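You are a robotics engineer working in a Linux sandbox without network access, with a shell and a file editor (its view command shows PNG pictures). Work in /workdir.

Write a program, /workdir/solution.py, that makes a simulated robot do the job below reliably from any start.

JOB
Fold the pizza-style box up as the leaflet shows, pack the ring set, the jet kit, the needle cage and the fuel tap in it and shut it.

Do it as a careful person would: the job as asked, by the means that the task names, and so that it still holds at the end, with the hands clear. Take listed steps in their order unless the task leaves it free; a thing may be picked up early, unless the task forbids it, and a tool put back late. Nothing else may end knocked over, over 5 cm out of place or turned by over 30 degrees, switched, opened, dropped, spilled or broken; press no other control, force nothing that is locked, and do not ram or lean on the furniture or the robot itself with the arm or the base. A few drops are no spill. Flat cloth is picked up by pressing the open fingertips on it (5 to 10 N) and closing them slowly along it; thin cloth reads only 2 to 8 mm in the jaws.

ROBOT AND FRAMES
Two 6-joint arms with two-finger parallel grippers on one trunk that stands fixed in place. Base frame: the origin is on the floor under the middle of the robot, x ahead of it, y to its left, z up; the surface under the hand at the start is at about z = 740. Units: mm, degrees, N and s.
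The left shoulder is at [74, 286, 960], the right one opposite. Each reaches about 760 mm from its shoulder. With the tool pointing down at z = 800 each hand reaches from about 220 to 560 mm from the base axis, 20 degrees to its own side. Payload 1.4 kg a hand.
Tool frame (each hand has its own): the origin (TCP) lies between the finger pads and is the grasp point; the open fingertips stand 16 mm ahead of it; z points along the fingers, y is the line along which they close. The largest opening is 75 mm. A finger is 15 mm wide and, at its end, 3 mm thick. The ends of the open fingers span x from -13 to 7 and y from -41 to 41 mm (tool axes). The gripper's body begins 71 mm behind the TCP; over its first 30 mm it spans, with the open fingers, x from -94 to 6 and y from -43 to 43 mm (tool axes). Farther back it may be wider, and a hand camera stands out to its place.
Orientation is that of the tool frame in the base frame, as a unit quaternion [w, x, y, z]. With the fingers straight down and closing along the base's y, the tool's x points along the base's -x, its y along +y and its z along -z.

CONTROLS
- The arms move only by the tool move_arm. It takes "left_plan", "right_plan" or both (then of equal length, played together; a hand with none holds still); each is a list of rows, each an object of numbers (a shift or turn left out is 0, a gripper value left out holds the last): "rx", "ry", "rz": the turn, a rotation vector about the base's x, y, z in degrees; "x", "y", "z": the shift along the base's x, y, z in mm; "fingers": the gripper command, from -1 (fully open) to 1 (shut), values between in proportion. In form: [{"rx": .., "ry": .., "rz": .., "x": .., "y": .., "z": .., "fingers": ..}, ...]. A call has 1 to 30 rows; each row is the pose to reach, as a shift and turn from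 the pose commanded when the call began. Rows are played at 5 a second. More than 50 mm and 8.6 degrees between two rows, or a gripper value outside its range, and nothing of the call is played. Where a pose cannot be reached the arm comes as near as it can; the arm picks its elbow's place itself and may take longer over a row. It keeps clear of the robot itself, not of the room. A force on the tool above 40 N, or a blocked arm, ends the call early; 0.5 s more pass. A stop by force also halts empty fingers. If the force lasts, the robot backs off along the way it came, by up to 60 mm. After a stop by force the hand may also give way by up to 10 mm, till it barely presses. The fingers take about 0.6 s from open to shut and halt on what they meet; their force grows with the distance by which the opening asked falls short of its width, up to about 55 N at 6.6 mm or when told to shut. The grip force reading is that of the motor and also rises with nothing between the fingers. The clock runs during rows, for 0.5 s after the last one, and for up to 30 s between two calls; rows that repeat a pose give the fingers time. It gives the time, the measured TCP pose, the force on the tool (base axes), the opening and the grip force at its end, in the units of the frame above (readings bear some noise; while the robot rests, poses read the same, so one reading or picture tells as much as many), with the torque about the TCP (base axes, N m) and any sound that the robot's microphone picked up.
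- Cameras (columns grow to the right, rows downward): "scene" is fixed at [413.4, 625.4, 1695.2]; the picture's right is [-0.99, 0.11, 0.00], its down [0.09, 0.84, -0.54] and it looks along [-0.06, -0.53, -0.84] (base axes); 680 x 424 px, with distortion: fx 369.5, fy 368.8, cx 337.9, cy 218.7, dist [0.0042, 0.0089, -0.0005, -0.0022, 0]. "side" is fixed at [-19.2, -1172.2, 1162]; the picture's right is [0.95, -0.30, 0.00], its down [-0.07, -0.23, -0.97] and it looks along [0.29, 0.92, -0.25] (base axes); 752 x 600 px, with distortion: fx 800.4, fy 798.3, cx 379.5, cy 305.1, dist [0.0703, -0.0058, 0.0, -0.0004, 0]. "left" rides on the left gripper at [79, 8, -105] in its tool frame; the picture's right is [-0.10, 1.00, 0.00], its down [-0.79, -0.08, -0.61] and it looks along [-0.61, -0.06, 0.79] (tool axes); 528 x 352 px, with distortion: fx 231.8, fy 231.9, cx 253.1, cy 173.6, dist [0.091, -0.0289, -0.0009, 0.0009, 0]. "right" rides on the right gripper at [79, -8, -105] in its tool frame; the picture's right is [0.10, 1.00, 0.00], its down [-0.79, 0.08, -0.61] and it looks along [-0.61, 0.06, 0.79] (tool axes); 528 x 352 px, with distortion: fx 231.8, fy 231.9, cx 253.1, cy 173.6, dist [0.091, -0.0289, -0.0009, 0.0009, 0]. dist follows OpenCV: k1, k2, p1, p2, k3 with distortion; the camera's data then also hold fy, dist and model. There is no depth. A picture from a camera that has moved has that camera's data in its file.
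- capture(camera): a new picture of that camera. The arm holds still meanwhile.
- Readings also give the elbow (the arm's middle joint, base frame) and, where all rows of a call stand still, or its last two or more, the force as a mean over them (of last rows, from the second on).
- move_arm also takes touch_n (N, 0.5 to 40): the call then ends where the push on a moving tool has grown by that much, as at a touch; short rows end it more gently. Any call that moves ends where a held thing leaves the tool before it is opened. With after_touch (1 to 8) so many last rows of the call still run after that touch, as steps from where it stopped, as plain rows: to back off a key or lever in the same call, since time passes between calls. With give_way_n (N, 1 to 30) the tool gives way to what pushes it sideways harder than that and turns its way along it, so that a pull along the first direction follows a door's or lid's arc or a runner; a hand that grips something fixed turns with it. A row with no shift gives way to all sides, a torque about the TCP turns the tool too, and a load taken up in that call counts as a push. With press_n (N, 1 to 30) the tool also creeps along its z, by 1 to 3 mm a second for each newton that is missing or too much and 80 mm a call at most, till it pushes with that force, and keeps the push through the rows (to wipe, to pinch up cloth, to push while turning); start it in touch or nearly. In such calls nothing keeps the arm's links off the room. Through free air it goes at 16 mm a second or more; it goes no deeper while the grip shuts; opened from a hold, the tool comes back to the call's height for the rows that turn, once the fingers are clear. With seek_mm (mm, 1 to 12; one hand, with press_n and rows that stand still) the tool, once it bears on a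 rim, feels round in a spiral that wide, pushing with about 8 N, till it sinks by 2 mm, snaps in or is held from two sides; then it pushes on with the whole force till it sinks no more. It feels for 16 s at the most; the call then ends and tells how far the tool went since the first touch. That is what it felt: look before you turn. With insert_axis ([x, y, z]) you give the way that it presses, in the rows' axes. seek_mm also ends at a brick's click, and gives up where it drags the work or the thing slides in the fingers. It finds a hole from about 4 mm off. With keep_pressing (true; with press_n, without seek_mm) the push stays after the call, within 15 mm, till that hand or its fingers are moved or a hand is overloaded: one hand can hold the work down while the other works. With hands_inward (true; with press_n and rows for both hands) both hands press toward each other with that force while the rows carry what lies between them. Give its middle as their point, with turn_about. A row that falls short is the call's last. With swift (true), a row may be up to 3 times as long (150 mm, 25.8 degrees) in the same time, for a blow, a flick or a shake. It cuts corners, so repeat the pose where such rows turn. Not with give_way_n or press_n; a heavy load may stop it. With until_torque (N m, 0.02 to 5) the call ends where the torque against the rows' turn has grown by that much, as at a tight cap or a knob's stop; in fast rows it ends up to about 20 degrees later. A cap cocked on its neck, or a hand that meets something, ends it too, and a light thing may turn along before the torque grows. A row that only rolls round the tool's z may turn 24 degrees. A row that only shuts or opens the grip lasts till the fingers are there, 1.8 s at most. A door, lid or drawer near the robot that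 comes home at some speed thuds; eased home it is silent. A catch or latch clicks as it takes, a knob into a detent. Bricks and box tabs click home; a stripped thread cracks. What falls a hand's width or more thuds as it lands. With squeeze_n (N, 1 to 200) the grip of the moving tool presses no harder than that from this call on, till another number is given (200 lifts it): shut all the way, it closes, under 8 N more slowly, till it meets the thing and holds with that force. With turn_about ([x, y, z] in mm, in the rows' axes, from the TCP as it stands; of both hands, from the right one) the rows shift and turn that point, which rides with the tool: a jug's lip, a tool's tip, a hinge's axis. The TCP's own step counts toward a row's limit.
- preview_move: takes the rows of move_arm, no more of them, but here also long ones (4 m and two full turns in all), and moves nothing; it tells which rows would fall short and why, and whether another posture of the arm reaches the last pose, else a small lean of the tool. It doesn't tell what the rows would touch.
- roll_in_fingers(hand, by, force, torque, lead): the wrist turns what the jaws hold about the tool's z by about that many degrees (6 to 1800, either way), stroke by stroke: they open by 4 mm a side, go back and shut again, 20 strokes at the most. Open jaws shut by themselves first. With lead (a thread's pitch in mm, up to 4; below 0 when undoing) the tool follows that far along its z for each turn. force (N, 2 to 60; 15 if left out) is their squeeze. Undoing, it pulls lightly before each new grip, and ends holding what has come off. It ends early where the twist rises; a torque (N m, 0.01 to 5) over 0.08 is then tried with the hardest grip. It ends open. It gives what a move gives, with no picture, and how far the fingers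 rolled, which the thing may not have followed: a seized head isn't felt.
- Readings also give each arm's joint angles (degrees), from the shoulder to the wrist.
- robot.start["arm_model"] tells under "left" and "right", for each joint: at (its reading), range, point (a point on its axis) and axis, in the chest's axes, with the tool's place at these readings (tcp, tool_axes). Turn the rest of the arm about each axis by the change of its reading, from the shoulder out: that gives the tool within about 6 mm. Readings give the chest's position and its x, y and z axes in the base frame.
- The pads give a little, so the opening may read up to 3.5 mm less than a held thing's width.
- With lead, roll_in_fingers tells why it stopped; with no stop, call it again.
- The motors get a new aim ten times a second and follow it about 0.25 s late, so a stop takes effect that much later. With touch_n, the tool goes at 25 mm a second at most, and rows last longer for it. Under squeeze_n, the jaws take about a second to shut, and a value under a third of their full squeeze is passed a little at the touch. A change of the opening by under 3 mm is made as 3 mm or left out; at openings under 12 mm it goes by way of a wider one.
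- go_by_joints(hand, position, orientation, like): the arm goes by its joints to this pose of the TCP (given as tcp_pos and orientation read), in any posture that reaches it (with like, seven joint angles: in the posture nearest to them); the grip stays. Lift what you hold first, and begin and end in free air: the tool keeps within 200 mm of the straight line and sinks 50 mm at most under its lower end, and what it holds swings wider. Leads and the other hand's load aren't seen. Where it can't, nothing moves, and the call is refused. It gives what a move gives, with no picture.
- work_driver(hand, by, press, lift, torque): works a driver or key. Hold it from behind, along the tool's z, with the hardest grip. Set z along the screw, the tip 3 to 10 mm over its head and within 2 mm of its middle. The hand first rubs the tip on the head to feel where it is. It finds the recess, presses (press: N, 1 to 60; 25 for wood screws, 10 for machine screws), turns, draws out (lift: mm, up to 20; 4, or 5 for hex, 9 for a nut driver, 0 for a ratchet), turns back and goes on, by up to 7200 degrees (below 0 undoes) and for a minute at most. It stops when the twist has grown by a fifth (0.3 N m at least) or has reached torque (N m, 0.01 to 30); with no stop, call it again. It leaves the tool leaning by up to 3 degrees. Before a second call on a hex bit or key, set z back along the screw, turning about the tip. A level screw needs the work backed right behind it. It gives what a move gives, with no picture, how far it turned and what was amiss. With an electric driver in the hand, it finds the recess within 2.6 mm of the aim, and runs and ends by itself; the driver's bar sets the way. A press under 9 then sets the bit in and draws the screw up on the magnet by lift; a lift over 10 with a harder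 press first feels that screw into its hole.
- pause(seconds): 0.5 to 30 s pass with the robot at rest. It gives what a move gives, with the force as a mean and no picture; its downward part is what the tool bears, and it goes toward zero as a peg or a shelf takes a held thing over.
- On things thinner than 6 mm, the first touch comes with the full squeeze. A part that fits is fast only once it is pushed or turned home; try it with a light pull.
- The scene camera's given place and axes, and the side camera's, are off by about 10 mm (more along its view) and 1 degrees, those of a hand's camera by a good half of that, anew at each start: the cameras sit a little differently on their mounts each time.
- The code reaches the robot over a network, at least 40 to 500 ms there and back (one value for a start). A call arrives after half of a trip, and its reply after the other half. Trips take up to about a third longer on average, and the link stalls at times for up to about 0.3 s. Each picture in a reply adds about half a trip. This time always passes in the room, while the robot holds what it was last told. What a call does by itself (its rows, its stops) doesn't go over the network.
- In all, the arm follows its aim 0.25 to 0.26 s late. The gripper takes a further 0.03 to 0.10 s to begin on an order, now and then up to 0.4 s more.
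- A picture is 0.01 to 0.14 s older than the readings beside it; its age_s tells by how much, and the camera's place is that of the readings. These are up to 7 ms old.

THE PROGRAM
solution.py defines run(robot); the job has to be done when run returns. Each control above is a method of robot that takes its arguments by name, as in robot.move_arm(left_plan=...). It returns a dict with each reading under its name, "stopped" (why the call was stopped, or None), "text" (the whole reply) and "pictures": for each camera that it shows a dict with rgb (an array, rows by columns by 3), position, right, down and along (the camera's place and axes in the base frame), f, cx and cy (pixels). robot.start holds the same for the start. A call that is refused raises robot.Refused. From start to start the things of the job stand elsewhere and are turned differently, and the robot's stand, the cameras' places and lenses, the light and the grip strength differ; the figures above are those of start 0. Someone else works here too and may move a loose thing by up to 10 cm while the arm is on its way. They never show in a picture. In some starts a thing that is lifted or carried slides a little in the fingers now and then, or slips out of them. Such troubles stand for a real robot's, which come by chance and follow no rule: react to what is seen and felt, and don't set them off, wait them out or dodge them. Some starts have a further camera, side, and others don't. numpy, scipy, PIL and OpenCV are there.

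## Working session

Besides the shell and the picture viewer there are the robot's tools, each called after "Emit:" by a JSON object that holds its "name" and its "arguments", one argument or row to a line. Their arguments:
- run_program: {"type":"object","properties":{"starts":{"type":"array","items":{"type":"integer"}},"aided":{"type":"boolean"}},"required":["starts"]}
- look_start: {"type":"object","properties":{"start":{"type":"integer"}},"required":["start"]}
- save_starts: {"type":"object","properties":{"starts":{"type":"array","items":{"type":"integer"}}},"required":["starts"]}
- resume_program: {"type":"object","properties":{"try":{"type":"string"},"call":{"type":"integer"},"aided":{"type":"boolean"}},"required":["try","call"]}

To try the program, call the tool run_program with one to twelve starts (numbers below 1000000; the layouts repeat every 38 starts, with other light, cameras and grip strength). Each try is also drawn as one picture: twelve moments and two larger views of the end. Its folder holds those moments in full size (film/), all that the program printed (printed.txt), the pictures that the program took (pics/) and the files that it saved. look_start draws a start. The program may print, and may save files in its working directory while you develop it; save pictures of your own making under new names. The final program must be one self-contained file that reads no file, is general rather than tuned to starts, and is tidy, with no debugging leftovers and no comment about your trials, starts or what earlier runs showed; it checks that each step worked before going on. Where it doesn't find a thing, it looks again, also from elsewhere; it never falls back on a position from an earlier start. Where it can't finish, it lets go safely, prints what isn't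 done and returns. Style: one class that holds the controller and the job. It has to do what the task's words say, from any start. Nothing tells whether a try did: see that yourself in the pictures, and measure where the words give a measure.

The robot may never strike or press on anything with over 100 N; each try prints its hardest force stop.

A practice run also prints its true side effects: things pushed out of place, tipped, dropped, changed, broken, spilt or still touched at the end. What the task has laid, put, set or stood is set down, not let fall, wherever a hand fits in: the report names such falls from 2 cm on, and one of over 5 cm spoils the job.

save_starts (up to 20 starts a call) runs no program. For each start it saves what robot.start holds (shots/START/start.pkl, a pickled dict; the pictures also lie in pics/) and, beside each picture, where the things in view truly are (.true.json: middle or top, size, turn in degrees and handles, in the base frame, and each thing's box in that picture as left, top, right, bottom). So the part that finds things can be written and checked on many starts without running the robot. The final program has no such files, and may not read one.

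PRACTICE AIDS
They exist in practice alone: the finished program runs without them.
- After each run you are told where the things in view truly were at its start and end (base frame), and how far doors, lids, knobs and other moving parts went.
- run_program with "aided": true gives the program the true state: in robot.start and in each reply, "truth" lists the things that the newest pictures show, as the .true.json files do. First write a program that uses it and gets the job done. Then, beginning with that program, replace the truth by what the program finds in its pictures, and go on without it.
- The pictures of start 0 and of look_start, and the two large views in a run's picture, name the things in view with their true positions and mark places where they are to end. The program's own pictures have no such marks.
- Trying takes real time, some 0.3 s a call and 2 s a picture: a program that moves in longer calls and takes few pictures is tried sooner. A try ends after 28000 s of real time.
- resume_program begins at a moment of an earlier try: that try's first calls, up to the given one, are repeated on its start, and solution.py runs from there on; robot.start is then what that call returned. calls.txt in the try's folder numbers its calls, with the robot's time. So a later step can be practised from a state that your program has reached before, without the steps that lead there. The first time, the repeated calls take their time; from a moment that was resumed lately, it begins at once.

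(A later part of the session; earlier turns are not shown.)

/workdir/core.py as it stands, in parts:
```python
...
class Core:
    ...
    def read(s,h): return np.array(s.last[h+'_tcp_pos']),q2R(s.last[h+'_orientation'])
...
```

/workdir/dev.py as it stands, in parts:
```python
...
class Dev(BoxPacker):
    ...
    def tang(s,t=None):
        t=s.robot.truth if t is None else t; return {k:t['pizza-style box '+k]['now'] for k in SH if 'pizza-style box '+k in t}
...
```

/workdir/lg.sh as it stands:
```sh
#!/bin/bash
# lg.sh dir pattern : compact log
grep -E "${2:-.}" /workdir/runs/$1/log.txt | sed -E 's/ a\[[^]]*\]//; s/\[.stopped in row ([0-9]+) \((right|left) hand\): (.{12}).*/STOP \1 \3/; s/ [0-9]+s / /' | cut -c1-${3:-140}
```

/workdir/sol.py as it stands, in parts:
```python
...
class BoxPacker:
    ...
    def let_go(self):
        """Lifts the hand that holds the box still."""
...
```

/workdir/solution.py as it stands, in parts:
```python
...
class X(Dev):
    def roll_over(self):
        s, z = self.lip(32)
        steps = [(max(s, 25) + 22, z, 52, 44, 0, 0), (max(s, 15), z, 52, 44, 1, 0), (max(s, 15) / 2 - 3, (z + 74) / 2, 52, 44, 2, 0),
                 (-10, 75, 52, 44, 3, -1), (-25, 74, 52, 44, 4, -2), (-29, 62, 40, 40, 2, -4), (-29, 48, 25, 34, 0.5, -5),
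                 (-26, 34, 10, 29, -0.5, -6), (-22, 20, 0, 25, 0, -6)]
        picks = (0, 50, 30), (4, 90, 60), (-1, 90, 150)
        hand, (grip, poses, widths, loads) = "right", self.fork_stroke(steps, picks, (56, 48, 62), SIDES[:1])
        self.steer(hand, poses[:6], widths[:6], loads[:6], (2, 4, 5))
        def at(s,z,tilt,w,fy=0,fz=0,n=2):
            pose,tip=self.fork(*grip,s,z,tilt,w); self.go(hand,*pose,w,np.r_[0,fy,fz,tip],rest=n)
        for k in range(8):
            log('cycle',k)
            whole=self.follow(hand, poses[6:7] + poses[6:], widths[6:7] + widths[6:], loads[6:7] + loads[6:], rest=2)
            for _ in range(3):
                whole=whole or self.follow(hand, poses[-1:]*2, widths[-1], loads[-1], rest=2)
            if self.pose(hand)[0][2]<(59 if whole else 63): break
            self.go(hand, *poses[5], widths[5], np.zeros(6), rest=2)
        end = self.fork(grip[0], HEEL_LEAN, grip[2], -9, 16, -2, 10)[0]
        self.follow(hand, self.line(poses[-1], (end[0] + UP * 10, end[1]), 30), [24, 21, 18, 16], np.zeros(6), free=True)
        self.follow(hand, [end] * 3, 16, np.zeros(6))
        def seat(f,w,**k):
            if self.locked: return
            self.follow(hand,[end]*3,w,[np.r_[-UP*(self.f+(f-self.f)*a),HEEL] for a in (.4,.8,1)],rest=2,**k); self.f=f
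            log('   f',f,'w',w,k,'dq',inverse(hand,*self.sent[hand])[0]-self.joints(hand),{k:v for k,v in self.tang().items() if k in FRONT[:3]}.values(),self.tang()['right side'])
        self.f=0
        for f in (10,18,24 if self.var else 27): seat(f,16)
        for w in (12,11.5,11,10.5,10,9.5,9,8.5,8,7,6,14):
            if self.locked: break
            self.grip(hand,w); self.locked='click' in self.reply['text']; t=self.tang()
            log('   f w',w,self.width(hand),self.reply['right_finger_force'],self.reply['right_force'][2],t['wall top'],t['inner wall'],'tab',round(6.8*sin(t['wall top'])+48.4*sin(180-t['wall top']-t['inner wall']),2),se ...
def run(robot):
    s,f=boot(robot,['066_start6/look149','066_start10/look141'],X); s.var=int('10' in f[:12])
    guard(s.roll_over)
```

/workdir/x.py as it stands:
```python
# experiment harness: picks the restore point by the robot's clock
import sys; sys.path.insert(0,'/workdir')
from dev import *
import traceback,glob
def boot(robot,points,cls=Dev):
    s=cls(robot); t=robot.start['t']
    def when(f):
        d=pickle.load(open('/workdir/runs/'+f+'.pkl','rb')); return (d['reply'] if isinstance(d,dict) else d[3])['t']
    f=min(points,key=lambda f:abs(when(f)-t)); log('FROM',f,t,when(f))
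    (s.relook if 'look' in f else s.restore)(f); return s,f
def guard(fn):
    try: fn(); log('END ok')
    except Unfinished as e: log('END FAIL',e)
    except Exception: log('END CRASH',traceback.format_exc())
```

```bash
cd /workdir; for d in $(ls -t runs | head -2); do ./lg.sh $d "roll_over| at |END|FROM|seat|^f w" 130 | sed -E 's/dict_values//; s/ \{\} dq \[[^]]*\]//; s/ e\[[^]]*\]//' | tail -n +6; done
```

```text
154 roll_over r:[-52 -76 77] F[-3 -4 29] w25/0 D54 | RS=73 RFE=106 WT=12 IW=67
155 roll_over r:[-52 -89 68] F[-5 1 4] w40/1 D6 | RFE=99 WT=9 IW=63
156 roll_over r:[-52 -76 75] F[-1 -3 30] w25/0 D52 | RS=76 RFE=101 WT=11 IW=73
157 roll_over r:[-52 -90 68] F[-5 1 3] w40/0 D6 | RFE=95 WT=8 IW=64
158 roll_over r:[-51 -77 73] F[-2 -3 28] w26/7 D50 | RS=79 IW=86
159 roll_over r:[-52 -90 67] F[-6 2 3] w39/0 D5 | RS=77 RFE=90 WT=7 IW=69
160 roll_over r:[-51 -77 69] F[-2 -4 26] w26/7 D46 | RS=80 IW=96
161 roll_over r:[-52 -90 66] F[-6 1 2] w40/0 D4 | RS=77 RFE=88 FW=86 IW=78
162 roll_over r:[-51 -76 70] F[-2 -3 26] w27/11 D47 | RS=80 RFE=94 FW=91 IW=94
163 roll_over r:[-53 -92 63] F[-6 1 1] w40/2 D3 | RS=78 RFE=86 FW=78 IW=91
164 roll_over r:[-51 -84 64] F[-1 1 1] w32/2 D0 | RS=81 RFE=102 FW=90 STOP 4 the held thi
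165 roll_over r:[-52 -78 52] F[1 -1 15] w26/4 D29 | RS=84 RFE=90 WT=18 IW=118
166 roll_over r:[-49 -83 54] F[-3 0 5] w16/3 D4 | RS=87 WT=34 IW=123
167 roll_over r:[-53 -83 47] F[1 0 0] w16/4 D0 | WT=39 STOP 1 the held thi
168 seat r:[-55 -84 40] F[1 0 17] w16/3 D45 | 379 -57 10 WT=43
169 seat r:[-55 -83 41] F[0 0 2] w16/2 D0 | STOP 1 the held thi
170 seat r:[-58 -85 34] F[2 3 30] w16/2 D77 | WT=51 IW=118
f w 12 9.4 34.2 31.0 56.3 122.6 tab 6.59 False None
f w 11.5 11.3 0.0 30.9 71.3 107.5 tab 7.45 False None
f w 11 11.3 0.4 30.6 71.8 106.9 tab 7.56 False None
f w 10.5 11.3 0.3 30.8 72.1 106.6 tab 7.57 False None
f w 10 9.4 45.7 5.4 71.7 108.5 tab 6.29 False stopped in row 1 (right hand): the held thing left the tool; the commanded pose is n
f w 9.5 10.1 5.9 3.3 68.8 111.1 tab 6.42 False None
f w 9 10.1 6.2 2.9 68.8 111.2 tab 6.34 False None
f w 8.5 9.4 27.8 4.2 68.4 111.6 tab 6.32 False None
f w 8 9.4 27.3 2.4 68.3 111.7 tab 6.32 False None
f w 7 9.4 27.4 3.0 68.2 111.8 tab 6.31 False None
f w 6 9.2 33.8 3.1 68.1 111.9 tab 6.31 False None
f w 14 14.0 0.1 3.7 67.3 110.2 tab 8.38 False None
END ok
162 roll_over r:[-53 -77 75] F[-2 -5 29] w25/0 D52 | RS=76 RFE=101 IW=70
163 roll_over r:[-54 -90 67] F[-5 2 4] w40/1 D5 | RS=78 RFE=92 WT=10 IW=61
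164 roll_over r:[-53 -77 68] F[-3 -4 25] w26/6 D45 | IW=94
165 roll_over r:[-54 -92 64] F[-5 0 2] w40/2 D3 | RFE=87 FW=81 IW=82
166 roll_over r:[-53 -76 69] F[-2 -4 27] w27/12 D47 | RS=80 RFE=98 FW=91 WT=8 IW=90
167 roll_over r:[-55 -92 63] F[-3 1 2] w41/1 D3 | RS=78 RFE=87 FW=80 IW=85
168 roll_over r:[-54 -76 69] F[-3 -4 25] w27/11 D46 | RS=81 RFE=100 FW=91 IW=90
169 roll_over r:[-56 -93 61] F[-6 0 2] w40/2 D5 | RFE=86 FW=76 IW=92
170 roll_over r:[-55 -79 55] F[-1 4 1] w29/0 D0 | RS=84 RFE=90 FW=89 WT=17 IW=114 STOP 9 the held thi
171 roll_over r:[-56 -79 47] F[0 0 16] w24/5 D31 | WT=26 IW=120
172 roll_over r:[-50 -83 42] F[-8 -1 2] w17/6 D3 | 378 -45 11 RS=87 WT=41 IW=124
173 roll_over r:[-52 -84 41] F[4 3 6] w16/3 D18 | WT=43
174 seat r:[-55 -84 39] F[0 -1 2] w16/3 D0 | 377 -47 9 WT=44 STOP 1 the held thi
175 seat r:[-56 -85 36] F[-5 2 24] w16/0 D57 | WT=47 IW=121
176 seat r:[-60 -87 28] F[3 4 31] w16/0 D75 | WT=72 IW=101
f w 12 14.1 21.2 30.7 71.7 101.3 tab 12.35 False None
f w 11.5 14.1 27.3 30.8 71.4 101.9 tab 12.09 False None
f w 11 13.7 32.6 30.3 70.8 103.0 tab 11.65 False None
f w 10.5 13.7 32.7 30.5 70.7 103.3 tab 11.48 False None
f w 10 13.4 31.7 31.2 70.5 103.5 tab 11.47 False None
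f w 9.5 9.2 57.0 4.8 70.1 110.1 tab 6.23 False stopped in row 1 (right hand): the held thing left the tool; the commanded pose is 
f w 9 9.7 8.3 3.9 68.1 111.8 tab 6.39 False None
f w 8.5 9.7 8.3 3.7 68.1 111.9 tab 6.31 False None
f w 8 9.0 32.9 3.8 67.5 112.4 tab 6.37 False None
f w 7 9.0 31.5 3.9 67.4 112.6 tab 6.28 False None
f w 6 9.0 32.2 4.2 67.3 112.7 tab 6.27 False None
f w 14 14.1 0.2 4.1 66.7 110.8 tab 8.36 False None
END ok
```

```bash
cd /workdir && python3 - <<'EOF'
s=open('/workdir/solution.py').read()
s=s[:s.index("        for f in (10,18,24")]+"""        seat(10,16); seat(10,14); seat(17,14)
        self.let_go()
        for f,w in ((17,14),(23,14),(27,14),(27,10.5),(27,6),(27,11),(20,6),(20,11),(27,11),(30,11)) if self.var else ((17,11),(21,11),(24,11),(27,11),(27,7),(27,11),(27,7),(27,11),(30,11)):
            seat(f,w); t=self.tang()
            log('   f w',f,w,t['wall top'],t['inner wall'],'LS',t['left side'],'tab',round(6.8*sin(t['wall top'])+48.4*sin(180-t['wall top']-t['inner wall']),2),self.locked)
            if self.locked: break
"""+s[s.index("def run("):]
open('/workdir/solution.py','w').write(s)
EOF
```

```text
(no output)
```

Emit:
{"name": "resume_program", "arguments": {
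  "try": "066_start6",
  "call": 149,
  "aided": true
}}

```text
start 6: the program ran to its end; ended at 485 s after 38 calls; force stops 0; side effects: po box inner is still touched; po box roll is still touched; picture: runs/075_start6/film.png
truly, at the start (base frame, mm): pizza-style box middle [468.0, 191.0, 741.0], turned 4.0 degrees; ring set middle [291.0, -304.0, 749.0], turned 137.0 degrees; pizza-style box inside top [468.0, 192.0, 743.0], turned 4.0 degrees; jet kit middle [260.0, 30.0, 750.0], turned -25.0 degrees; needle cage middle [309.0, -208.0, 750.0], turned 161.0 degrees; fuel tap middle [322.0, -103.0, 750.0], turned 87.0 degrees; pizza-style box left front ear middle [366.0, 65.0, 741.0], turned to -0.0 degrees (shut 90.0, open 0.0); pizza-style box left side middle [357.0, 182.0, 741.0], turned to 0.0 degrees (shut 90.0, open 0.0); pizza-style box front wall middle [476.0, 75.0, 741.0], turned to -0.0 degrees (shut 90.0, open 0.0); pizza-style box wall top middle [478.0, 47.0, 741.0], turned to -0.0 degrees (shut 90.0, open 0.0); pizza-style box left back ear middle [348.0, 298.0, 741.0], turned to 0.0 degrees (shut 90.0, open 0.0); pizza-style box inner wall middle [481.0, 20.0, 741.0], turned to 0.0 degrees (shut 90.0, open 0.0); pizza-style box back wall middle [459.0, 307.0, 741.0], turned to -0.0 degrees (shut 90.0, open 0.0); pizza-style box right front ear middle [587.0, 82.0, 741.0], turned to -0.0 degrees (shut 90.0, open 0.0); pizza-style box right side middle [579.0, 199.0, 741.0], turned to 0.0 degrees (shut 90.0, open 0.0); pizza-style box left lid wing middle [350.0, 413.0, 741.0], turned to 0.0 degrees (shut 90.0, open 0.0)
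truly, at the end (base frame, mm): pizza-style box middle [382.0, -45.0, 742.0], turned 10.0 degrees; ring set middle [337.0, -404.0, 749.0], turned 161.0 degrees; pizza-style box inside top [382.0, -43.0, 744.0], turned 10.0 degrees; jet kit middle [248.0, -405.0, 750.0], turned -28.0 degrees; needle cage middle [408.0, -388.0, 750.0], turned 167.0 degrees; fuel tap middle [487.0, -406.0, 750.0], turned -13.0 degrees; pizza-style box left front ear middle [341.0, -142.0, 766.0], turned to 89.6 degrees (shut 90.0, open 0.0); pizza-style box inner wall middle [397.0, -129.0, 766.0], turned to 91.3 degrees (shut 90.0, open 0.0); pizza-style box front wall middle [398.0, -135.0, 766.0], turned to 89.5 degrees (shut 90.0, open 0.0); pizza-style box wall top middle [397.0, -132.0, 791.0], turned to 89.3 degrees (shut 90.0, open 0.0); pizza-style box left side middle [297.0, -59.0, 767.0], turned to 89.1 degrees (shut 90.0, open 0.0); pizza-style box left back ear middle [277.0, 55.0, 767.0], turned to -0.6 degrees (shut 90.0, open 0.0); pizza-style box right front ear middle [454.0, -122.0, 766.0], turned to 89.6 degrees (shut 90.0, open 0.0); pizza-style box back wall middle [363.0, 70.0, 743.0], turned to -0.5 degrees (shut 90.0, open 0.0); pizza-style box right side middle [468.0, -30.0, 767.0], turned to 89.1 degrees (shut 90.0, open 0.0); pizza-style box right back ear middle [449.0, 84.0, 767.0], turned to -0.1 degrees (shut 90.0, open 0.0)
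truly, parts that move: pizza-style box left front ear turns from 90 (shut) to 0 (open) degrees: -0 at the start, -0 to 90.2 on the way, 89.6 at the end; pizza-style box left side turns from 90 (shut) to 0 (open) degrees: 0 at the start, 0 to 92 on the way, 89.1 at the end; pizza-style box front wall turns from 90 (shut) to 0 (open) degrees: -0 at the start, -0 to 90.7 on the way, 89.5 at the end; pizza-style box wall top turns from 90 (shut) to 0 (open) degrees: -0 at the start, -0 to 89.3 on the way, 89.3 at the end; pizza-style box left back ear turns from 90 (shut) to 0 (open) degrees: 0 at the start, -0.6 to 0 on the way, -0.6 at the end; pizza-style box inner wall turns from 90 (shut) to 0 (open) degrees: 0 at the start, 0 to 125.6 on the way, 91.3 at the end; pizza-style box back wall turns from 90 (shut) to 0 (open) degrees: -0 at the start, -0.6 to 1.2 on the way, -0.5 at the end; pizza-style box right front ear turns from 90 (shut) to 0 (open) degrees: -0 at the start, -0 to 104.2 on the way, 89.6 at the end
```

Emit:
{"name": "resume_program", "arguments": {
  "try": "066_start10",
  "call": 141,
  "aided": true
}}

```text
start 10: the program ran to its end; ended at 402 s after 40 calls; force stops 0; side effects: po box inner is still touched; po box roll is still touched; picture: runs/076_start10/film.png
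truly, at the start (base frame, mm): pizza-style box middle [413.0, 180.0, 741.0], turned 17.0 degrees; ring set middle [240.0, 0.0, 749.0], turned 167.0 degrees; pizza-style box inside top [412.0, 181.0, 743.0], turned 17.0 degrees; jet kit middle [347.0, -179.0, 750.0], turned -165.0 degrees; needle cage middle [428.0, -259.0, 750.0], turned -121.0 degrees; fuel tap middle [352.0, -63.0, 750.0], turned 169.0 degrees; pizza-style box left side middle [306.0, 147.0, 741.0], turned to 0.0 degrees (shut 90.0, open 0.0); pizza-style box left front ear middle [341.0, 35.0, 741.0], turned to -0.0 degrees (shut 90.0, open 0.0); pizza-style box left back ear middle [272.0, 257.0, 741.0], turned to 0.0 degrees (shut 90.0, open 0.0); pizza-style box front wall middle [447.0, 69.0, 741.0], turned to -0.0 degrees (shut 90.0, open 0.0); pizza-style box wall top middle [455.0, 42.0, 741.0], turned to -0.0 degrees (shut 90.0, open 0.0); pizza-style box inner wall middle [464.0, 16.0, 741.0], turned to 0.0 degrees (shut 90.0, open 0.0); pizza-style box back wall middle [378.0, 291.0, 741.0], turned to -0.0 degrees (shut 90.0, open 0.0); pizza-style box left lid wing middle [248.0, 370.0, 741.0], turned to 0.0 degrees (shut 90.0, open 0.0); pizza-style box right side middle [519.0, 213.0, 741.0], turned to 0.0 degrees (shut 90.0, open 0.0); pizza-style box right front ear middle [553.0, 100.0, 741.0], turned to -0.0 degrees (shut 90.0, open 0.0)
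truly, at the end (base frame, mm): pizza-style box middle [381.0, -55.0, 742.0], turned 10.0 degrees; ring set middle [637.0, -365.0, 749.0], turned 84.0 degrees; pizza-style box inside top [381.0, -53.0, 743.0], turned 10.0 degrees; jet kit middle [233.0, -354.0, 750.0], turned 165.0 degrees; needle cage middle [544.0, -361.0, 750.0], turned 174.0 degrees; fuel tap middle [575.0, -287.0, 750.0], turned -177.0 degrees; pizza-style box left front ear middle [340.0, -152.0, 766.0], turned to 89.7 degrees (shut 90.0, open 0.0); pizza-style box front wall middle [397.0, -145.0, 766.0], turned to 90.2 degrees (shut 90.0, open 0.0); pizza-style box inner wall middle [396.0, -139.0, 766.0], turned to 90.7 degrees (shut 90.0, open 0.0); pizza-style box wall top middle [396.0, -142.0, 790.0], turned to 89.9 degrees (shut 90.0, open 0.0); pizza-style box left side middle [296.0, -70.0, 767.0], turned to 89.2 degrees (shut 90.0, open 0.0); pizza-style box left back ear middle [276.0, 44.0, 767.0], turned to -0.1 degrees (shut 90.0, open 0.0); pizza-style box right front ear middle [453.0, -132.0, 766.0], turned to 89.7 degrees (shut 90.0, open 0.0); pizza-style box back wall middle [362.0, 60.0, 742.0], turned to -0.5 degrees (shut 90.0, open 0.0); pizza-style box right side middle [467.0, -40.0, 767.0], turned to 89.2 degrees (shut 90.0, open 0.0); pizza-style box right back ear middle [448.0, 74.0, 767.0], turned to -1.0 degrees (shut 90.0, open 0.0)
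truly, parts that move: pizza-style box left side turns from 90 (shut) to 0 (open) degrees: 0 at the start, 0 to 92 on the way, 89.2 at the end; pizza-style box left front ear turns from 90 (shut) to 0 (open) degrees: -0 at the start, -0 to 90.3 on the way, 89.7 at the end; pizza-style box left back ear turns from 90 (shut) to 0 (open) degrees: 0 at the start, -0.1 to 0 on the way, -0.1 at the end; pizza-style box front wall turns from 90 (shut) to 0 (open) degrees: -0 at the start, -0 to 90.7 on the way, 90.2 at the end; pizza-style box wall top turns from 90 (shut) to 0 (open) degrees: -0 at the start, -0 to 89.9 on the way, 89.9 at the end; pizza-style box inner wall turns from 90 (shut) to 0 (open) degrees: 0 at the start, 0 to 124 on the way, 90.7 at the end; pizza-style box back wall turns from 90 (shut) to 0 (open) degrees: -0 at the start, -0.5 to 0.2 on the way, -0.5 at the end; pizza-style box left lid wing turns from 90 (shut) to 0 (open) degrees: 0 at the start, 0 to 0.1 on the way, 0.1 at the end
```

```bash
cd /workdir; for d in $(ls -t runs | head -2); do ./lg.sh $d "END|FROM|seat|^f w" 130 | sed -E 's/dict_values//; s/ \{\} dq \[[^]]*\]//; s/ e\[[^]]*\]//' ; done
```

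```text
FROM 066_start10/look141 326.0 325.9
170 seat r:[-55 -83 40] F[4 4 18] w17/4 D45 | WT=42
171 seat r:[-55 -83 41] F[0 0 2] w14/0 D0 | RS=88 WT=50 IW=121 STOP 3 the held thi
172 seat r:[-57 -86 37] F[1 3 25] w14/0 D61 | WT=59 IW=113
176 seat r:[-55 -86 38] F[-7 1 24] w14/0 D57 |
f w 17 14 70.5 104.0 LS 88.3 tab 11.05 False
177 seat r:[-58 -87 34] F[3 3 29] w14/1 D69 |
f w 23 14 70.6 103.9 LS 88.3 tab 11.05 False
178 seat r:[-60 -87 32] F[-1 2 31] w14/1 D77 |
f w 27 14 70.7 103.7 LS 88.3 tab 11.14 False
179 seat r:[-59 -87 32] F[-1 3 31] w12/22 D73 |
f w 27 10.5 70.0 105.1 LS 88.2 tab 10.52 False
180 seat r:[-59 -88 32] F[1 2 31] w9/33 D73 | IW=110
f w 27 6 70.2 109.9 LS 88.5 tab 6.31 False
181 seat r:[-59 -87 30] F[-1 3 29] w12/0 D71 | RS=89 WT=90 IW=91 ['heard: click, click']
f w 27 11 89.9 90.7 LS 89.2 tab 6.29 True
END ok
FROM 066_start6/look149 399.9 399.6
176 seat r:[-48 -86 33] F[3 3 14] w16/3 D44 | WT=47
177 seat r:[-47 -86 34] F[-1 1 2] w12/11 D0 | WT=52 STOP 3 the held thi
178 seat r:[-52 -85 31] F[0 2 22] w14/1 D59 | WT=65 IW=109
182 seat r:[-49 -84 32] F[-1 -1 4] w9/57 D0 | 384 -45 9 IW=109 STOP 5 the held thi
f w 17 11 71.5 108.7 LS 88.4 tab 6.28 False
183 seat r:[-52 -85 29] F[6 3 23] w9/57 D62 |
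f w 21 11 71.3 108.9 LS 88.4 tab 6.27 False
184 seat r:[-52 -85 28] F[-3 -1 26] w9/57 D64 |
f w 24 11 71.3 108.9 LS 88.4 tab 6.27 False
185 seat r:[-55 -86 26] F[8 3 28] w9/57 D76 |
f w 27 11 71.4 108.8 LS 88.4 tab 6.28 False
186 seat r:[-54 -86 26] F[-3 0 28] w9/24 D69 |
f w 27 7 71.6 108.5 LS 88.4 tab 6.37 False
187 seat r:[-55 -87 24] F[3 4 28] w11/0 D72 | 382 -45 10 RS=89 WT=89 IW=92 ['heard: click, click']
f w 27 11 89.0 91.5 LS 89.1 tab 6.38 True
END ok
```

```bash
cd /workdir; wc -l src/*; cat src/g_front.py; cat x.py | head -80
```

```text
   230 src/a_model.py
   221 src/b_vision.py
   280 src/c_control.py
   271 src/d_look.py
   319 src/e_fold.py
    17 src/f_consts.py
   105 src/g_front.py
   117 src/h_lid.py
   160 src/i_parts.py
    51 src/j_job.py
   166 src/old_e_fold.txt
    34 src/old_iron.txt
  1971 total

    def fork(self, flip, lean, along, s, z, tilt, width):
        """The pose whose leading fingertip stands s before the front wall's crease and z over it, with the other finger behind it."""
        middle, axis, out, up = crease("front wall", {})
        closing, pointing = flip * (up * sin(tilt) - out * cos(tilt)), -out * sin(tilt) - up * cos(tilt)
        R = np.c_[np.cross(closing, pointing), closing, pointing] @ ry(lean)
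        tip = fingertip(R, pointing) * (1, 0, 1) + (0, flip * width / 2, 0)
        return (middle + axis * along + out * s + up * z - R @ tip, R), tip

    def lip(self, reach):
        """How far before the front wall's crease and how high a place on the inner wall lies."""
        wall, top, inner = np.cumsum([self.angles()[name] for name in FRONT[:3]])
        return sum(length * vec(cos(a), sin(a)) for length, a in ((49, wall), (6.8, top), (reach, inner)))

    def fork_stroke(self, steps, picks, alongs, walls=()):
        """Chooses how the right hand takes a stroke's steps and has the left hold the box; gives the grip, poses, openings and loads."""
        def pose(grip, steeper, s, z, tilt, width, *_):
            return self.fork(*grip, s, z, min(tilt, 52 - steeper), width)

        obstacles, options = [self.obstacles({"front wall": wall, "inner wall": inner}, FRONT) for _, wall, inner in picks], []
        for flip, lean, along, steeper in product((-1, 1), (-15, 0, 15), alongs, (0, 8)):
            grip = flip, lean, flip * along
            score, path = self.rate("right", [pose(grip, steeper, *steps[i])[0] for i, *_ in picks], [steps[i][3] for i, *_ in picks], obstacles)
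            heel, room = self.solve("right", *self.fork(flip, HEEL_LEAN, flip * along, -9, 16, 0, 10)[0]) if walls else (path[0], 10)
            if min(score, room) > 0:
                cost = abs(lean) / 5 + abs(along - alongs[0]) / 10 + steeper
                options.append((min(score, 8) + min(room, 10) - cost, path + [heel], (grip, steeper)))
        plan = self.team("right", options, obstacles[-1:], "reach the front wall with both hands", walls)
        if plan:
            poses, tips = zip(*(pose(*plan, *step) for step in steps))
            if self.approach("right", poses[0][0] - poses[0][1][:, 2] * 25, poses[0][1], steps[0][3]):
                return plan[0], poses, [step[3] for step in steps], [np.r_[0, step[4:], tip] for step, tip in zip(steps, tips)]

    def fold_front(self, goes=8):
        """Raises the front wall, lays its flaps over the ears and presses them down till their tabs click."""
        for _ in range(goes):
            if self.angles()["front wall"] < 38:
                for ear in ("right front ear", "left front ear"):
                    self.turn_ear(ear, 68, 104)
                if self.lip(45)[1] < 16:
                    self.fold_flat("wall top", 28, "front")
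                self.slide("front", 1.5)
                self.raise_front()
            elif self.roll_over():
                return
        raise Unfinished("lock the front wall")

    def raise_front(self):
        """Wedges the shut fingers under the front wall's flaps and on under the wall, and pushes it upright."""
        edge = max(self.lip(48)[0], 62)
        steps = [(s, 5.5, 52, 0, 0, 0) for s in (edge + 14, edge + 3, (edge + 56) / 2)] + [(58, 7, 52, 0, 1.5, 0.5)]
        steps += [(r * cos(a) + 2 * sin(a), r * sin(a), 52, 0, f * sin(a + 25), f * cos(a + 25)) for r, a, f in (
            (52, 15, 2), (47, 28, 2.5), (44, 42, 3), (42, 56, 3), (41, 69, 3.5), (40, 81, 4), (40, 91, 4.5))]
        stroke = self.fork_stroke(steps, ((0, 0, 25), (5, 35, 30), (-1, 90, 30)), (0, 25, -25, 50, -50))
        if stroke:
            grip, poses, widths, loads = stroke
            self.steer("right", poses, widths, loads, (1, 4, 7, 9))
            back = [self.fork(*grip, s, z, 48, 0)[0] for s, z in ((16, 37), (30, 30), (48, 26), (75, 36), (95, 60), (90, 90))]
            self.follow("right", back, load=np.zeros(6), free=True)
            self.doubt(PLACE, (4, 4, 1.5))
            for name, angle, spread in (("front wall", 46, 10), ("wall top", 3, 3), ("inner wall", max(25, self.angles()["inner wall"]), 8)):
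                self.expect(name, angle, spread)
            for name in SIDES + FRONT[3:]:
                self.expect(name, self.angles()[name] - 3 * (name in SIDES), 5)
            self.look("right", [{"front wall": a} for a in (0, 15, 30)])

    def roll_over(self):
        """Rolls the flaps over the ears with one finger while the other holds the front wall against the upright side."""
        s, z = self.lip(32)
        steps = [(max(s, 25) + 22, z, 52, 44, 0, 0), (max(s, 15), z, 52, 44, 1, 0), (max(s, 15) / 2 - 3, (z + 74) / 2, 52, 44, 2, 0),
                 (-10, 75, 52, 44, 3, -1), (-25, 74, 52, 44, 4, -2), (-29, 62, 40, 40, 2, -4), (-29, 48, 25, 34, 0.5, -5),
                 (-26, 34, 10, 29, -0.5, -6), (-22, 20, 0, 25, 0, -6)]
        picks = (0, 50, 30), (4, 90, 60), (-1, 90, 150)
        if self.angles()["front wall"] > 75:
            steps, picks = [(-22, z, 0, 30, 0, 0) for z in np.linspace(45, 20, 9)], picks[-1:]
        stroke = self.fork_stroke(steps, picks, (56, 48, 62), SIDES[:1])
        if not stroke:
            return False
        hand, (grip, poses, widths, loads) = "right", stroke
        self.steer(hand, poses[:6], widths[:6], loads[:6], (2, 4, 5))
        for push in (0, 3, 6, 6):
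            self.follow(hand, poses[6:7] + poses[6:], widths[6:7] + widths[6:], [load - (0, 0, push, 0, 0, 0) for load in loads[6:7] + loads[6:]], rest=2)
            if self.pose(hand)[0][2] < 50:
                self.seat_front(hand, grip, poses[-1])
                break
            self.go(hand, *poses[5], widths[5], np.zeros(6), rest=2)
        p, R = self.fork(*grip, -10, 22, 0, 30)[0]
        self.follow(hand, self.line(self.pose(hand), (p + UP * 70, R)), 34, np.zeros(6), free=True)
        self.doubt(PLACE, (4, 4, 1.5))
        for name, angles in (("front wall", (53, 89.5)), ("wall top", (12, 88)), ("inner wall", (65, 91.5)), ("left front ear", (88, 90)),
                             ("right front ear", (80, 90)), ("left side", (90, 89)), ("right side", (78, 89))):
            self.expect(name, angles[self.locked], 0.7 if self.locked else 8)
        self.look(hand, [] if self.locked else [dict(zip(FRONT, angles)) for angles in ((90, 71, 108), (60, 40, 75), (48, 5, 40))])
        return self.locked

    def seat_front(self, hand, grip, start):
        """Presses the doubled wall down with the gripper's body while the fingers squeeze it, till its tabs click."""
        end = self.fork(grip[0], HEEL_LEAN, grip[2], -9, 16, -2, 10)[0]
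        self.follow(hand, self.line(start, (end[0] + UP * 10, end[1]), 30), [24, 21, 18, 16], np.zeros(6), free=True)
        self.follow(hand, [end] * 3, 16, np.zeros(6))
        for force in (26, 30, 33, 35, 35):
            self.follow(hand, [end] * 9, [15, 15, 15, 15, 8, 4, 4, 4, 11], [np.r_[-UP * min(f, force), HEEL] for f in (7, 14, 21, 28, 35)], rest=2)
            if self.locked:
                break
        self.follow(hand, [end] * 4, 30, [np.r_[-UP * f, HEEL] for f in (20, 15, 7, 0)])
# experiment harness: picks the restore point by the robot's clock
import sys; sys.path.insert(0,'/workdir')
from dev import *
import traceback,glob
def boot(robot,points,cls=Dev):
    s=cls(robot); t=robot.start['t']
    def when(f):
        d=pickle.load(open('/workdir/runs/'+f+'.pkl','rb')); return (d['reply'] if isinstance(d,dict) else d[3])['t']
    f=min(points,key=lambda f:abs(when(f)-t)); log('FROM',f,t,when(f))
    (s.relook if 'look' in f else s.restore)(f); return s,f
def guard(fn):
    try: fn(); log('END ok')
    except Unfinished as e: log('END FAIL',e)
    except Exception: log('END CRASH',traceback.format_exc())
```

```bash
cd /workdir; cat src/c_control.py
```

```text
# ---------------------------------------------------------------- the controller and the job

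# What is estimated: the box's pose, each arm's joint and place errors, and the creases' angles.
BOX, PLACE = np.arange(6), np.array([0, 1, 5])
ERRORS = {"left": np.arange(6, 15), "right": np.arange(15, 24)}
ANGLE = {name: 24 + i for i, name in enumerate(CREASES)}
DOUBT = np.r_[30, 30, 0.3, 0.05, 0.05, 8, np.tile([1.2, 1.5, 1.5, 2.5, 2.5, 2.5, 2, 2, 2], 2), np.full(len(CREASES), 0.2)]


class Unfinished(Exception):
    """A step of the job could not be done."""


class BoxPacker:
    def __init__(self, robot):
        self.robot, self.reply = robot, robot.start
        self.state, self.cov = np.zeros(len(DOUBT)), np.diag(DOUBT ** 2)
        self.state[:3] = 400, 100, TABLE
        self.mount = {h: (CAMERA_AXES[h], vec(79, 8 * SIDE[h], -105)) for h in HANDS}
        self.sent = {h: self.reading(h) for h in HANDS}     # the pose last commanded
        self.aim = {h: self.joints(h) for h in HANDS}       # the joint readings last aimed at
        self.way = {h: np.zeros(6) for h in HANDS}          # the way each joint last went
        self.load = {h: np.zeros(6) for h in HANDS}         # the push last asked for, and its place in the tool frame
        self.adrift = dict.fromkeys(HANDS, 0.0)             # the variance that a stop has left in the commanded joints
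        self.holder = None                                  # the hand that holds the box still
        self.locked = False                                 # whether the front wall's tabs are home
        self.table = vec(150, -600)                         # the near edge and the right end of the table
        self.leaflet = np.zeros((0, 3))                     # points on the leaflet's face
        self.parts = {}                                     # where each part was last seen or set down
        self.blue = {}                                      # the table's hues in each camera

    # ------------------------------------------------------------ where things are

    def reading(self, hand):
        w, x, y, z = self.reply[hand + "_orientation"]
        return vec(*self.reply[hand + "_tcp_pos"]), Rotation.from_quat([x, y, z, w]).as_matrix()

    def joints(self, hand):
        return inverse(hand, *self.reading(hand))[0]

    def width(self, hand):
        return self.reply[hand + "_width"]

    def box(self):
        return self.state[:3].copy(), rz(self.state[5]) @ ry(self.state[4]) @ rx(self.state[3])

    def angles(self):
        return {name: self.state[i] for name, i in ANGLE.items()}

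    def arm(self, hand, q=None):
        """Like forward, but where the arm truly is when its joints read q."""
        error = self.state[ERRORS[hand]]
        p, R, places, axes = forward(hand, (self.joints(hand) - SLACK * self.way[hand] if q is None else q) + error[:6])
        return p + error[6:], R, places + error[6:], axes

    def pose(self, hand, q=None):
        """The tool's true pose in the box frame."""
        return self.in_box(*self.arm(hand, q)[:2])

    def in_box(self, p, R):
        """A pose of the base frame in the box frame."""
        origin, axes = self.box()
        return (p - origin) @ axes, axes.T @ R

    def solve(self, hand, p, R):
        """The joint readings for a true pose in the box frame, and their room."""
        (origin, axes), error = self.box(), self.state[ERRORS[hand]]
        q = inverse(hand, origin + axes @ p - error[6:], axes @ R)
        return q[0] - error[:6], q[1]

    def doubt(self, indices, spread):
        self.cov[indices, indices] += np.square(spread)

    def expect(self, name, angle, spread):
        """Forgets what was known about a crease's angle."""
        i = ANGLE[name]
        self.state[i], self.cov[i], self.cov[:, i] = angle, 0, 0
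        self.cov[i, i] = spread ** 2

    # ------------------------------------------------------------ moving

    def give(self, hand, q, load):
        """How far the joints yield to a push (box frame) at a place on the tool."""
        p, R, places, axes = forward(hand, q)
        return np.degrees(np.cross(axes, p + R @ load[3:] - places) @ (self.box()[1] @ load[:3]) / 1000 / STIFFNESS)

    def commands(self, hand, path, loads, rows):
        """The poses to command so that the soft joints, with their friction and the load, follow a path."""
        poses, last, way = [], self.joints(hand) - SLACK * self.way[hand], np.zeros(6)
        for i in range(rows):
            q, load = path[min(i, len(path) - 1)], loads[min(i, len(loads) - 1)]
            moves = abs(q - last) > 0.05
            way, last = np.where(moves, np.sign(q - last), way), np.where(moves, q, last)
            places, give = forward(hand, q)[2], self.give(hand, q, load)
            burden = 0.022 * np.linalg.norm((places[3] + places[4] - 2 * places[1])[:2]) / 2 - give[1]
            command = q + SAG + (FRICTION + SLACK + vec(0, 0.1, 0, 0, 0, 0) * abs(burden)) * way + give
            poses.append(forward(hand, np.clip(command, LIMITS[:, 0] + 0.5, LIMITS[:, 1] - 0.5))[:2])
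        self.aim[hand], self.load[hand], self.way[hand] = q, load, np.where(way != 0, way, self.way[hand])
        return poses

    def play(self, paths, widths={}, loads={}, rest=1, free=False, **options):
        """Plays paths of joint readings with their openings and loads; False if the robot cut them short."""
        rows, start = max(map(len, paths.values())) + rest, {h: self.joints(h) for h in paths}
        poses = {h: [self.sent[h]] + self.commands(h, path, np.atleast_2d(loads.get(h, self.load[h])), rows)
                 for h, path in paths.items()}
        steps = []
        for i in range(rows):
            moves = {h: (*P[i], P[i + 1][0] - P[i][0], turn_of(P[i + 1][1] @ P[i][1].T)) for h, P in poses.items()}
            n = 1 + int(max(max(np.linalg.norm(shift) / 49, np.linalg.norm(rot) / 8.5) for _, _, shift, rot in moves.values()))
            steps += [(i, {h: (p + shift * k / n, turn(rot * k / n) @ R) for h, (p, R, shift, rot) in moves.items()})
                      for k in range(1, n + 1)]
        whole = True
        while steps and whole:
            part, steps, plans = steps[:30], steps[30:], {}
            before = dict(self.sent)
            for h in paths:
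                (p0, R0), plans[h + "_plan"] = self.sent[h], []
                for i, step in part:
                    row = dict(zip(("x", "y", "z", "rx", "ry", "rz"), np.r_[step[h][0] - p0, turn_of(step[h][1] @ R0.T)].tolist()))
                    if widths.get(h) is not None:
                        row["fingers"] = float(np.clip(1 - 2 * np.take(widths[h], i, mode="clip") / OPEN, -1, 1))
                    plans[h + "_plan"].append(row)
                self.sent[h] = part[-1][1][h]
            self.reply = self.robot.move_arm(**plans, **options)
            self.locked = self.locked or "click" in self.reply["text"]
            short = re.search(r"out of reach.*?row (\d+).*?short by ([\d.]+)", self.reply["text"])
            whole = not (self.reply["stopped"] or short)
            if self.reply["stopped"]:
                self.resume(*HANDS)
            elif short:
                for h in paths:
                    (p, R), (p1, _) = ([before[h]] + [step[h] for _, step in part])[int(short[1]) - 1:][:2]
                    self.resume(h)
                    self.sent[h] = p + (p1 - p) * max(0, 1 - float(short[2]) / (np.linalg.norm(p1 - p) + 0.1)), R
        for h in paths:
            moved = np.minimum(abs(self.joints(h) - start[h]), 30)
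            self.doubt(ERRORS[h][:6], np.sqrt(0.003 * moved + 0.0001 * moved ** 2) + np.minimum(moved, 0.3) * vec(2, 2, 2, 4, 4, 4) / 10)
            if free and rest and np.linalg.norm(self.sent[h][0] - self.reading(h)[0]) > 45:
                self.resume(h)
                whole = False
            if free and whole and rest and self.adrift[h] > 0.01:
                gain = self.adrift[h] / (self.adrift[h] + 0.05 + 0.1 * (moved.max() > 12))
                short = (self.aim[h] + SLACK * self.way[h] - self.joints(h)) * (moved > 0.1)
                self.sent[h] = forward(h, inverse(h, *self.sent[h])[0] - gain * short)[:2]
                self.adrift[h] *= 1 - gain
        return whole

    def follow(self, hand, poses, width=None, load=None, **options):
        """Moves one hand through poses in the box frame."""
        return self.play({hand: [self.nearest(hand, *pose) for pose in poses]}, {hand: width},
                         {} if load is None else {hand: load}, **options)

    def grip(self, hand, width, squeeze=200):
        """Moves the fingers alone and returns their opening."""
        self.reply = self.robot.move_arm(**{hand + "_plan": [{"fingers": 1 - 2 * width / OPEN}]}, squeeze_n=squeeze)
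        if self.reply["stopped"]:
            self.resume(*HANDS)
        return self.width(hand)

    def resume(self, *hands):
        """Takes up the measured poses as the commanded ones, as the robot does after a stop."""
        for h in hands:
            self.sent[h], self.aim[h], self.adrift[h], self.load[h] = self.reading(h), self.joints(h), 4.0, np.zeros(6)

    def steer(self, hand, poses, widths, loads, ends):
        """Like follow, but in parts that end at these rows; each part makes up for the lag that the last one left."""
        offset = np.zeros(3)
        for a, b in zip((0, *ends), (*ends, len(poses))):
            self.follow(hand, [(p + offset, R) for p, R in poses[a:b]], widths[a:b], loads[a:b])
            offset = np.clip(offset + 0.7 * (poses[b - 1][0] - self.pose(hand)[0]), -10, 10)

    def line(self, start, end, step=30):
        (p0, R0), (p, R) = start, end
        rot = turn_of(R @ R0.T)
        n = 1 + int(max(np.linalg.norm(p - p0), 5 * np.linalg.norm(rot)) / step)
        return [(p0 + (p - p0) * k / n, turn(rot * k / n) @ R0) for k in range(1, n + 1)]

    def go(self, hand, p, R, width=None, load=None, step=30, **options):
        return self.follow(hand, self.line(self.pose(hand, self.aim[hand]), (p, R), step), width, load, **options)

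    def nearest(self, hand, p, R):
        """Joint readings that put the tool at p, leaning it outward from R as far as that needs."""
        q, room = self.solve(hand, p, R)
        if room > 0:
            return q
        level = self.box()[1].T @ forward(hand, q)[3][1]
        tries = [self.solve(hand, p, turn(-level * lean) @ R) for lean in range(0, 61, 4)]
        return next((q for q, room in tries if room > 2), max(tries, key=lambda t: t[1])[0])

    # ------------------------------------------------------------ keeping clear

    def obstacles(self, angles={}, touched=()):
        """The raised panels, with these angles changed, and the parts: axes, shifts, bounds, rim points, and which may be touched."""
        blocks = []
        for i, (R, shift) in enumerate(zip(*frames({**self.angles(), **angles}))):
            rim = RIMS[i] @ R.T + shift
            if rim[:, 2].max() > 6:
                blocks.append((R, shift, LOW[i], HIGH[i], NAMES[i] in touched, rim))
        for name, place in self.parts.items():
            if name not in touched:
                (shift, R), corner = self.in_box(vec(*place[:2], TABLE), rz(place[2])), vec(*PARTS[name][0]) * (0.5, 0.5, 1)
                rim = np.array(list(product((-1, -0.5, 0, 0.5, 1), (-1, 0, 1), (1,)))) * corner @ R.T + shift
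                blocks.append((R, shift, corner * (-1, -1, 0), corner, False, rim))
        *columns, rims = zip(*blocks, (np.eye(3), np.zeros(3), LOW[0] - 99 * UP, HIGH[0] - 99 * UP, False, -99 * UP[None]))
        return (*map(np.array, columns), np.vstack(rims), np.repeat(columns[-1], [len(rim) for rim in rims]))

    def clearance(self, hand, q, width, obstacles):
        """The room round a hand to the table, the box and what stands near; the fingers' ends need less."""
        p, R = self.pose(hand, q)
        axes, shifts, low, high, touched, rims, rim_touched = obstacles
        own = hand_points(width)
        points, rims = own @ R.T + p, (rims - p) @ R
        room = (points[8:, 2] + np.interp(own[8:, 2], (-20, 10), (0, 12))).min()
        gaps = box_distance((points - shifts[:, None]) @ axes, low[:, None], high[:, None])
        for gap, z, touch in ((gaps, own[:, 2], touched[:, None]), (hand_distance(rims, width) - CARD / 2, rims[:, 2], rim_touched)):
            room = min(room, (gap + np.where(touch, np.interp(z, (-45, -15), (3, 25)), np.interp(z, (-30, 10), (-4, 0)))).min())
        centres, radii = balls(hand, q)
        return min(room, body_gap(hand, q, width), (cdist(self.leaflet, centres) - radii).min(initial=99) - 10)

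    def rate(self, hand, poses, widths, obstacles, press=0):
        """How well a hand can take these poses: the least of its margins, counted up to what is ample, and its joints."""
        path, worst = [], 12
        for pose in poses:
            q, room = self.solve(hand, *pose)
            path.append(q)
            worst = min(worst, room * 1.5 - 3)
            if worst <= 0:
                return worst, path
        for i, q in enumerate(path):
            width = np.take(widths, i, mode="clip")
            worst = worst > 0 and min(worst, self.clearance(hand, q, width, obstacles[min(i, len(obstacles) - 1)]))
            if press and worst > 0:
                worst = min(worst, body_gap(hand, q + self.give(hand, q, vec(0, 0, -press, 0, 0, TIP)), width))
        return worst, path

    def route(self, hand, goal, height):
        """Joint path up to a height, across and down to the goal."""
        ends = []
        for q in (self.aim[hand], goal):
            p, R = self.pose(hand, q)
            n = int(np.ceil(max(0, height - p[2]) / 35))
            ends.append([q] + [self.nearest(hand, p + UP * (height - p[2]) * k / n, R) for k in range(1, n + 1)])
        a, b = ends[0][-1], ends[1][-1]
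        (p0, R0), (p1, R1) = forward(hand, a)[:2], forward(hand, b)[:2]
        n = 1 + int(max(np.linalg.norm(p1 - p0) / 42, np.linalg.norm(turn_of(R1 @ R0.T)) / 7.5, abs(b - a).max() / 8))
        across = list(np.linspace(a, b, n + 1)[1:])
        return ends[0][1:] + across + ends[1][-2::-1], across[:-1]

    def park(self, hand):
        pose = self.in_box(vec(300, 400 * SIDE[hand], TABLE + 190), ry(-15) @ DOWN)
        self.travel(hand, self.nearest(hand, *pose), rest=0, alone=True)

    def make_room(self, hand, path):
        """Parks the other hand if it is near this hand's path."""
        other = OTHER[hand]
        if min(gap_between(balls(hand, q), balls(other, self.aim[other])) for q in path) < 45:
            self.let_go()
            self.park(other)

    def travel(self, hand, goal, width=None, rest=2, alone=False, later=()):
        """Brings a hand to these joint readings over everything in the way, first parking the other hand if it is near."""
        if self.holder == hand:
            self.holder = None
        opening = self.width(hand) if width is None else width
        near = np.linalg.norm(self.pose(hand, goal)[0] - self.pose(hand)[0]) < 80 and abs(goal - self.aim[hand]).max() < 30
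        best, obstacles = None, self.obstacles()
        for height in (0,) * bool(near) + (85, 120, 170, 230, 290):
            path, across = self.route(hand, goal, height)
            room = min([25] + [self.clearance(hand, q, max(opening, self.width(hand)), obstacles) for q in across])
            if best is None or room > best[0]:
                best = room, path
            if room > 10:
                break
        path = best[1]
        if not alone and self.holder is None:
            self.make_room(hand, [*path, *later])
        widths = None if width is None else [self.width(hand)] * min(2, len(path) - 1) + [width]
        return self.play({hand: path}, {hand: widths}, {hand: np.zeros(6)}, rest=rest, free=True)
```

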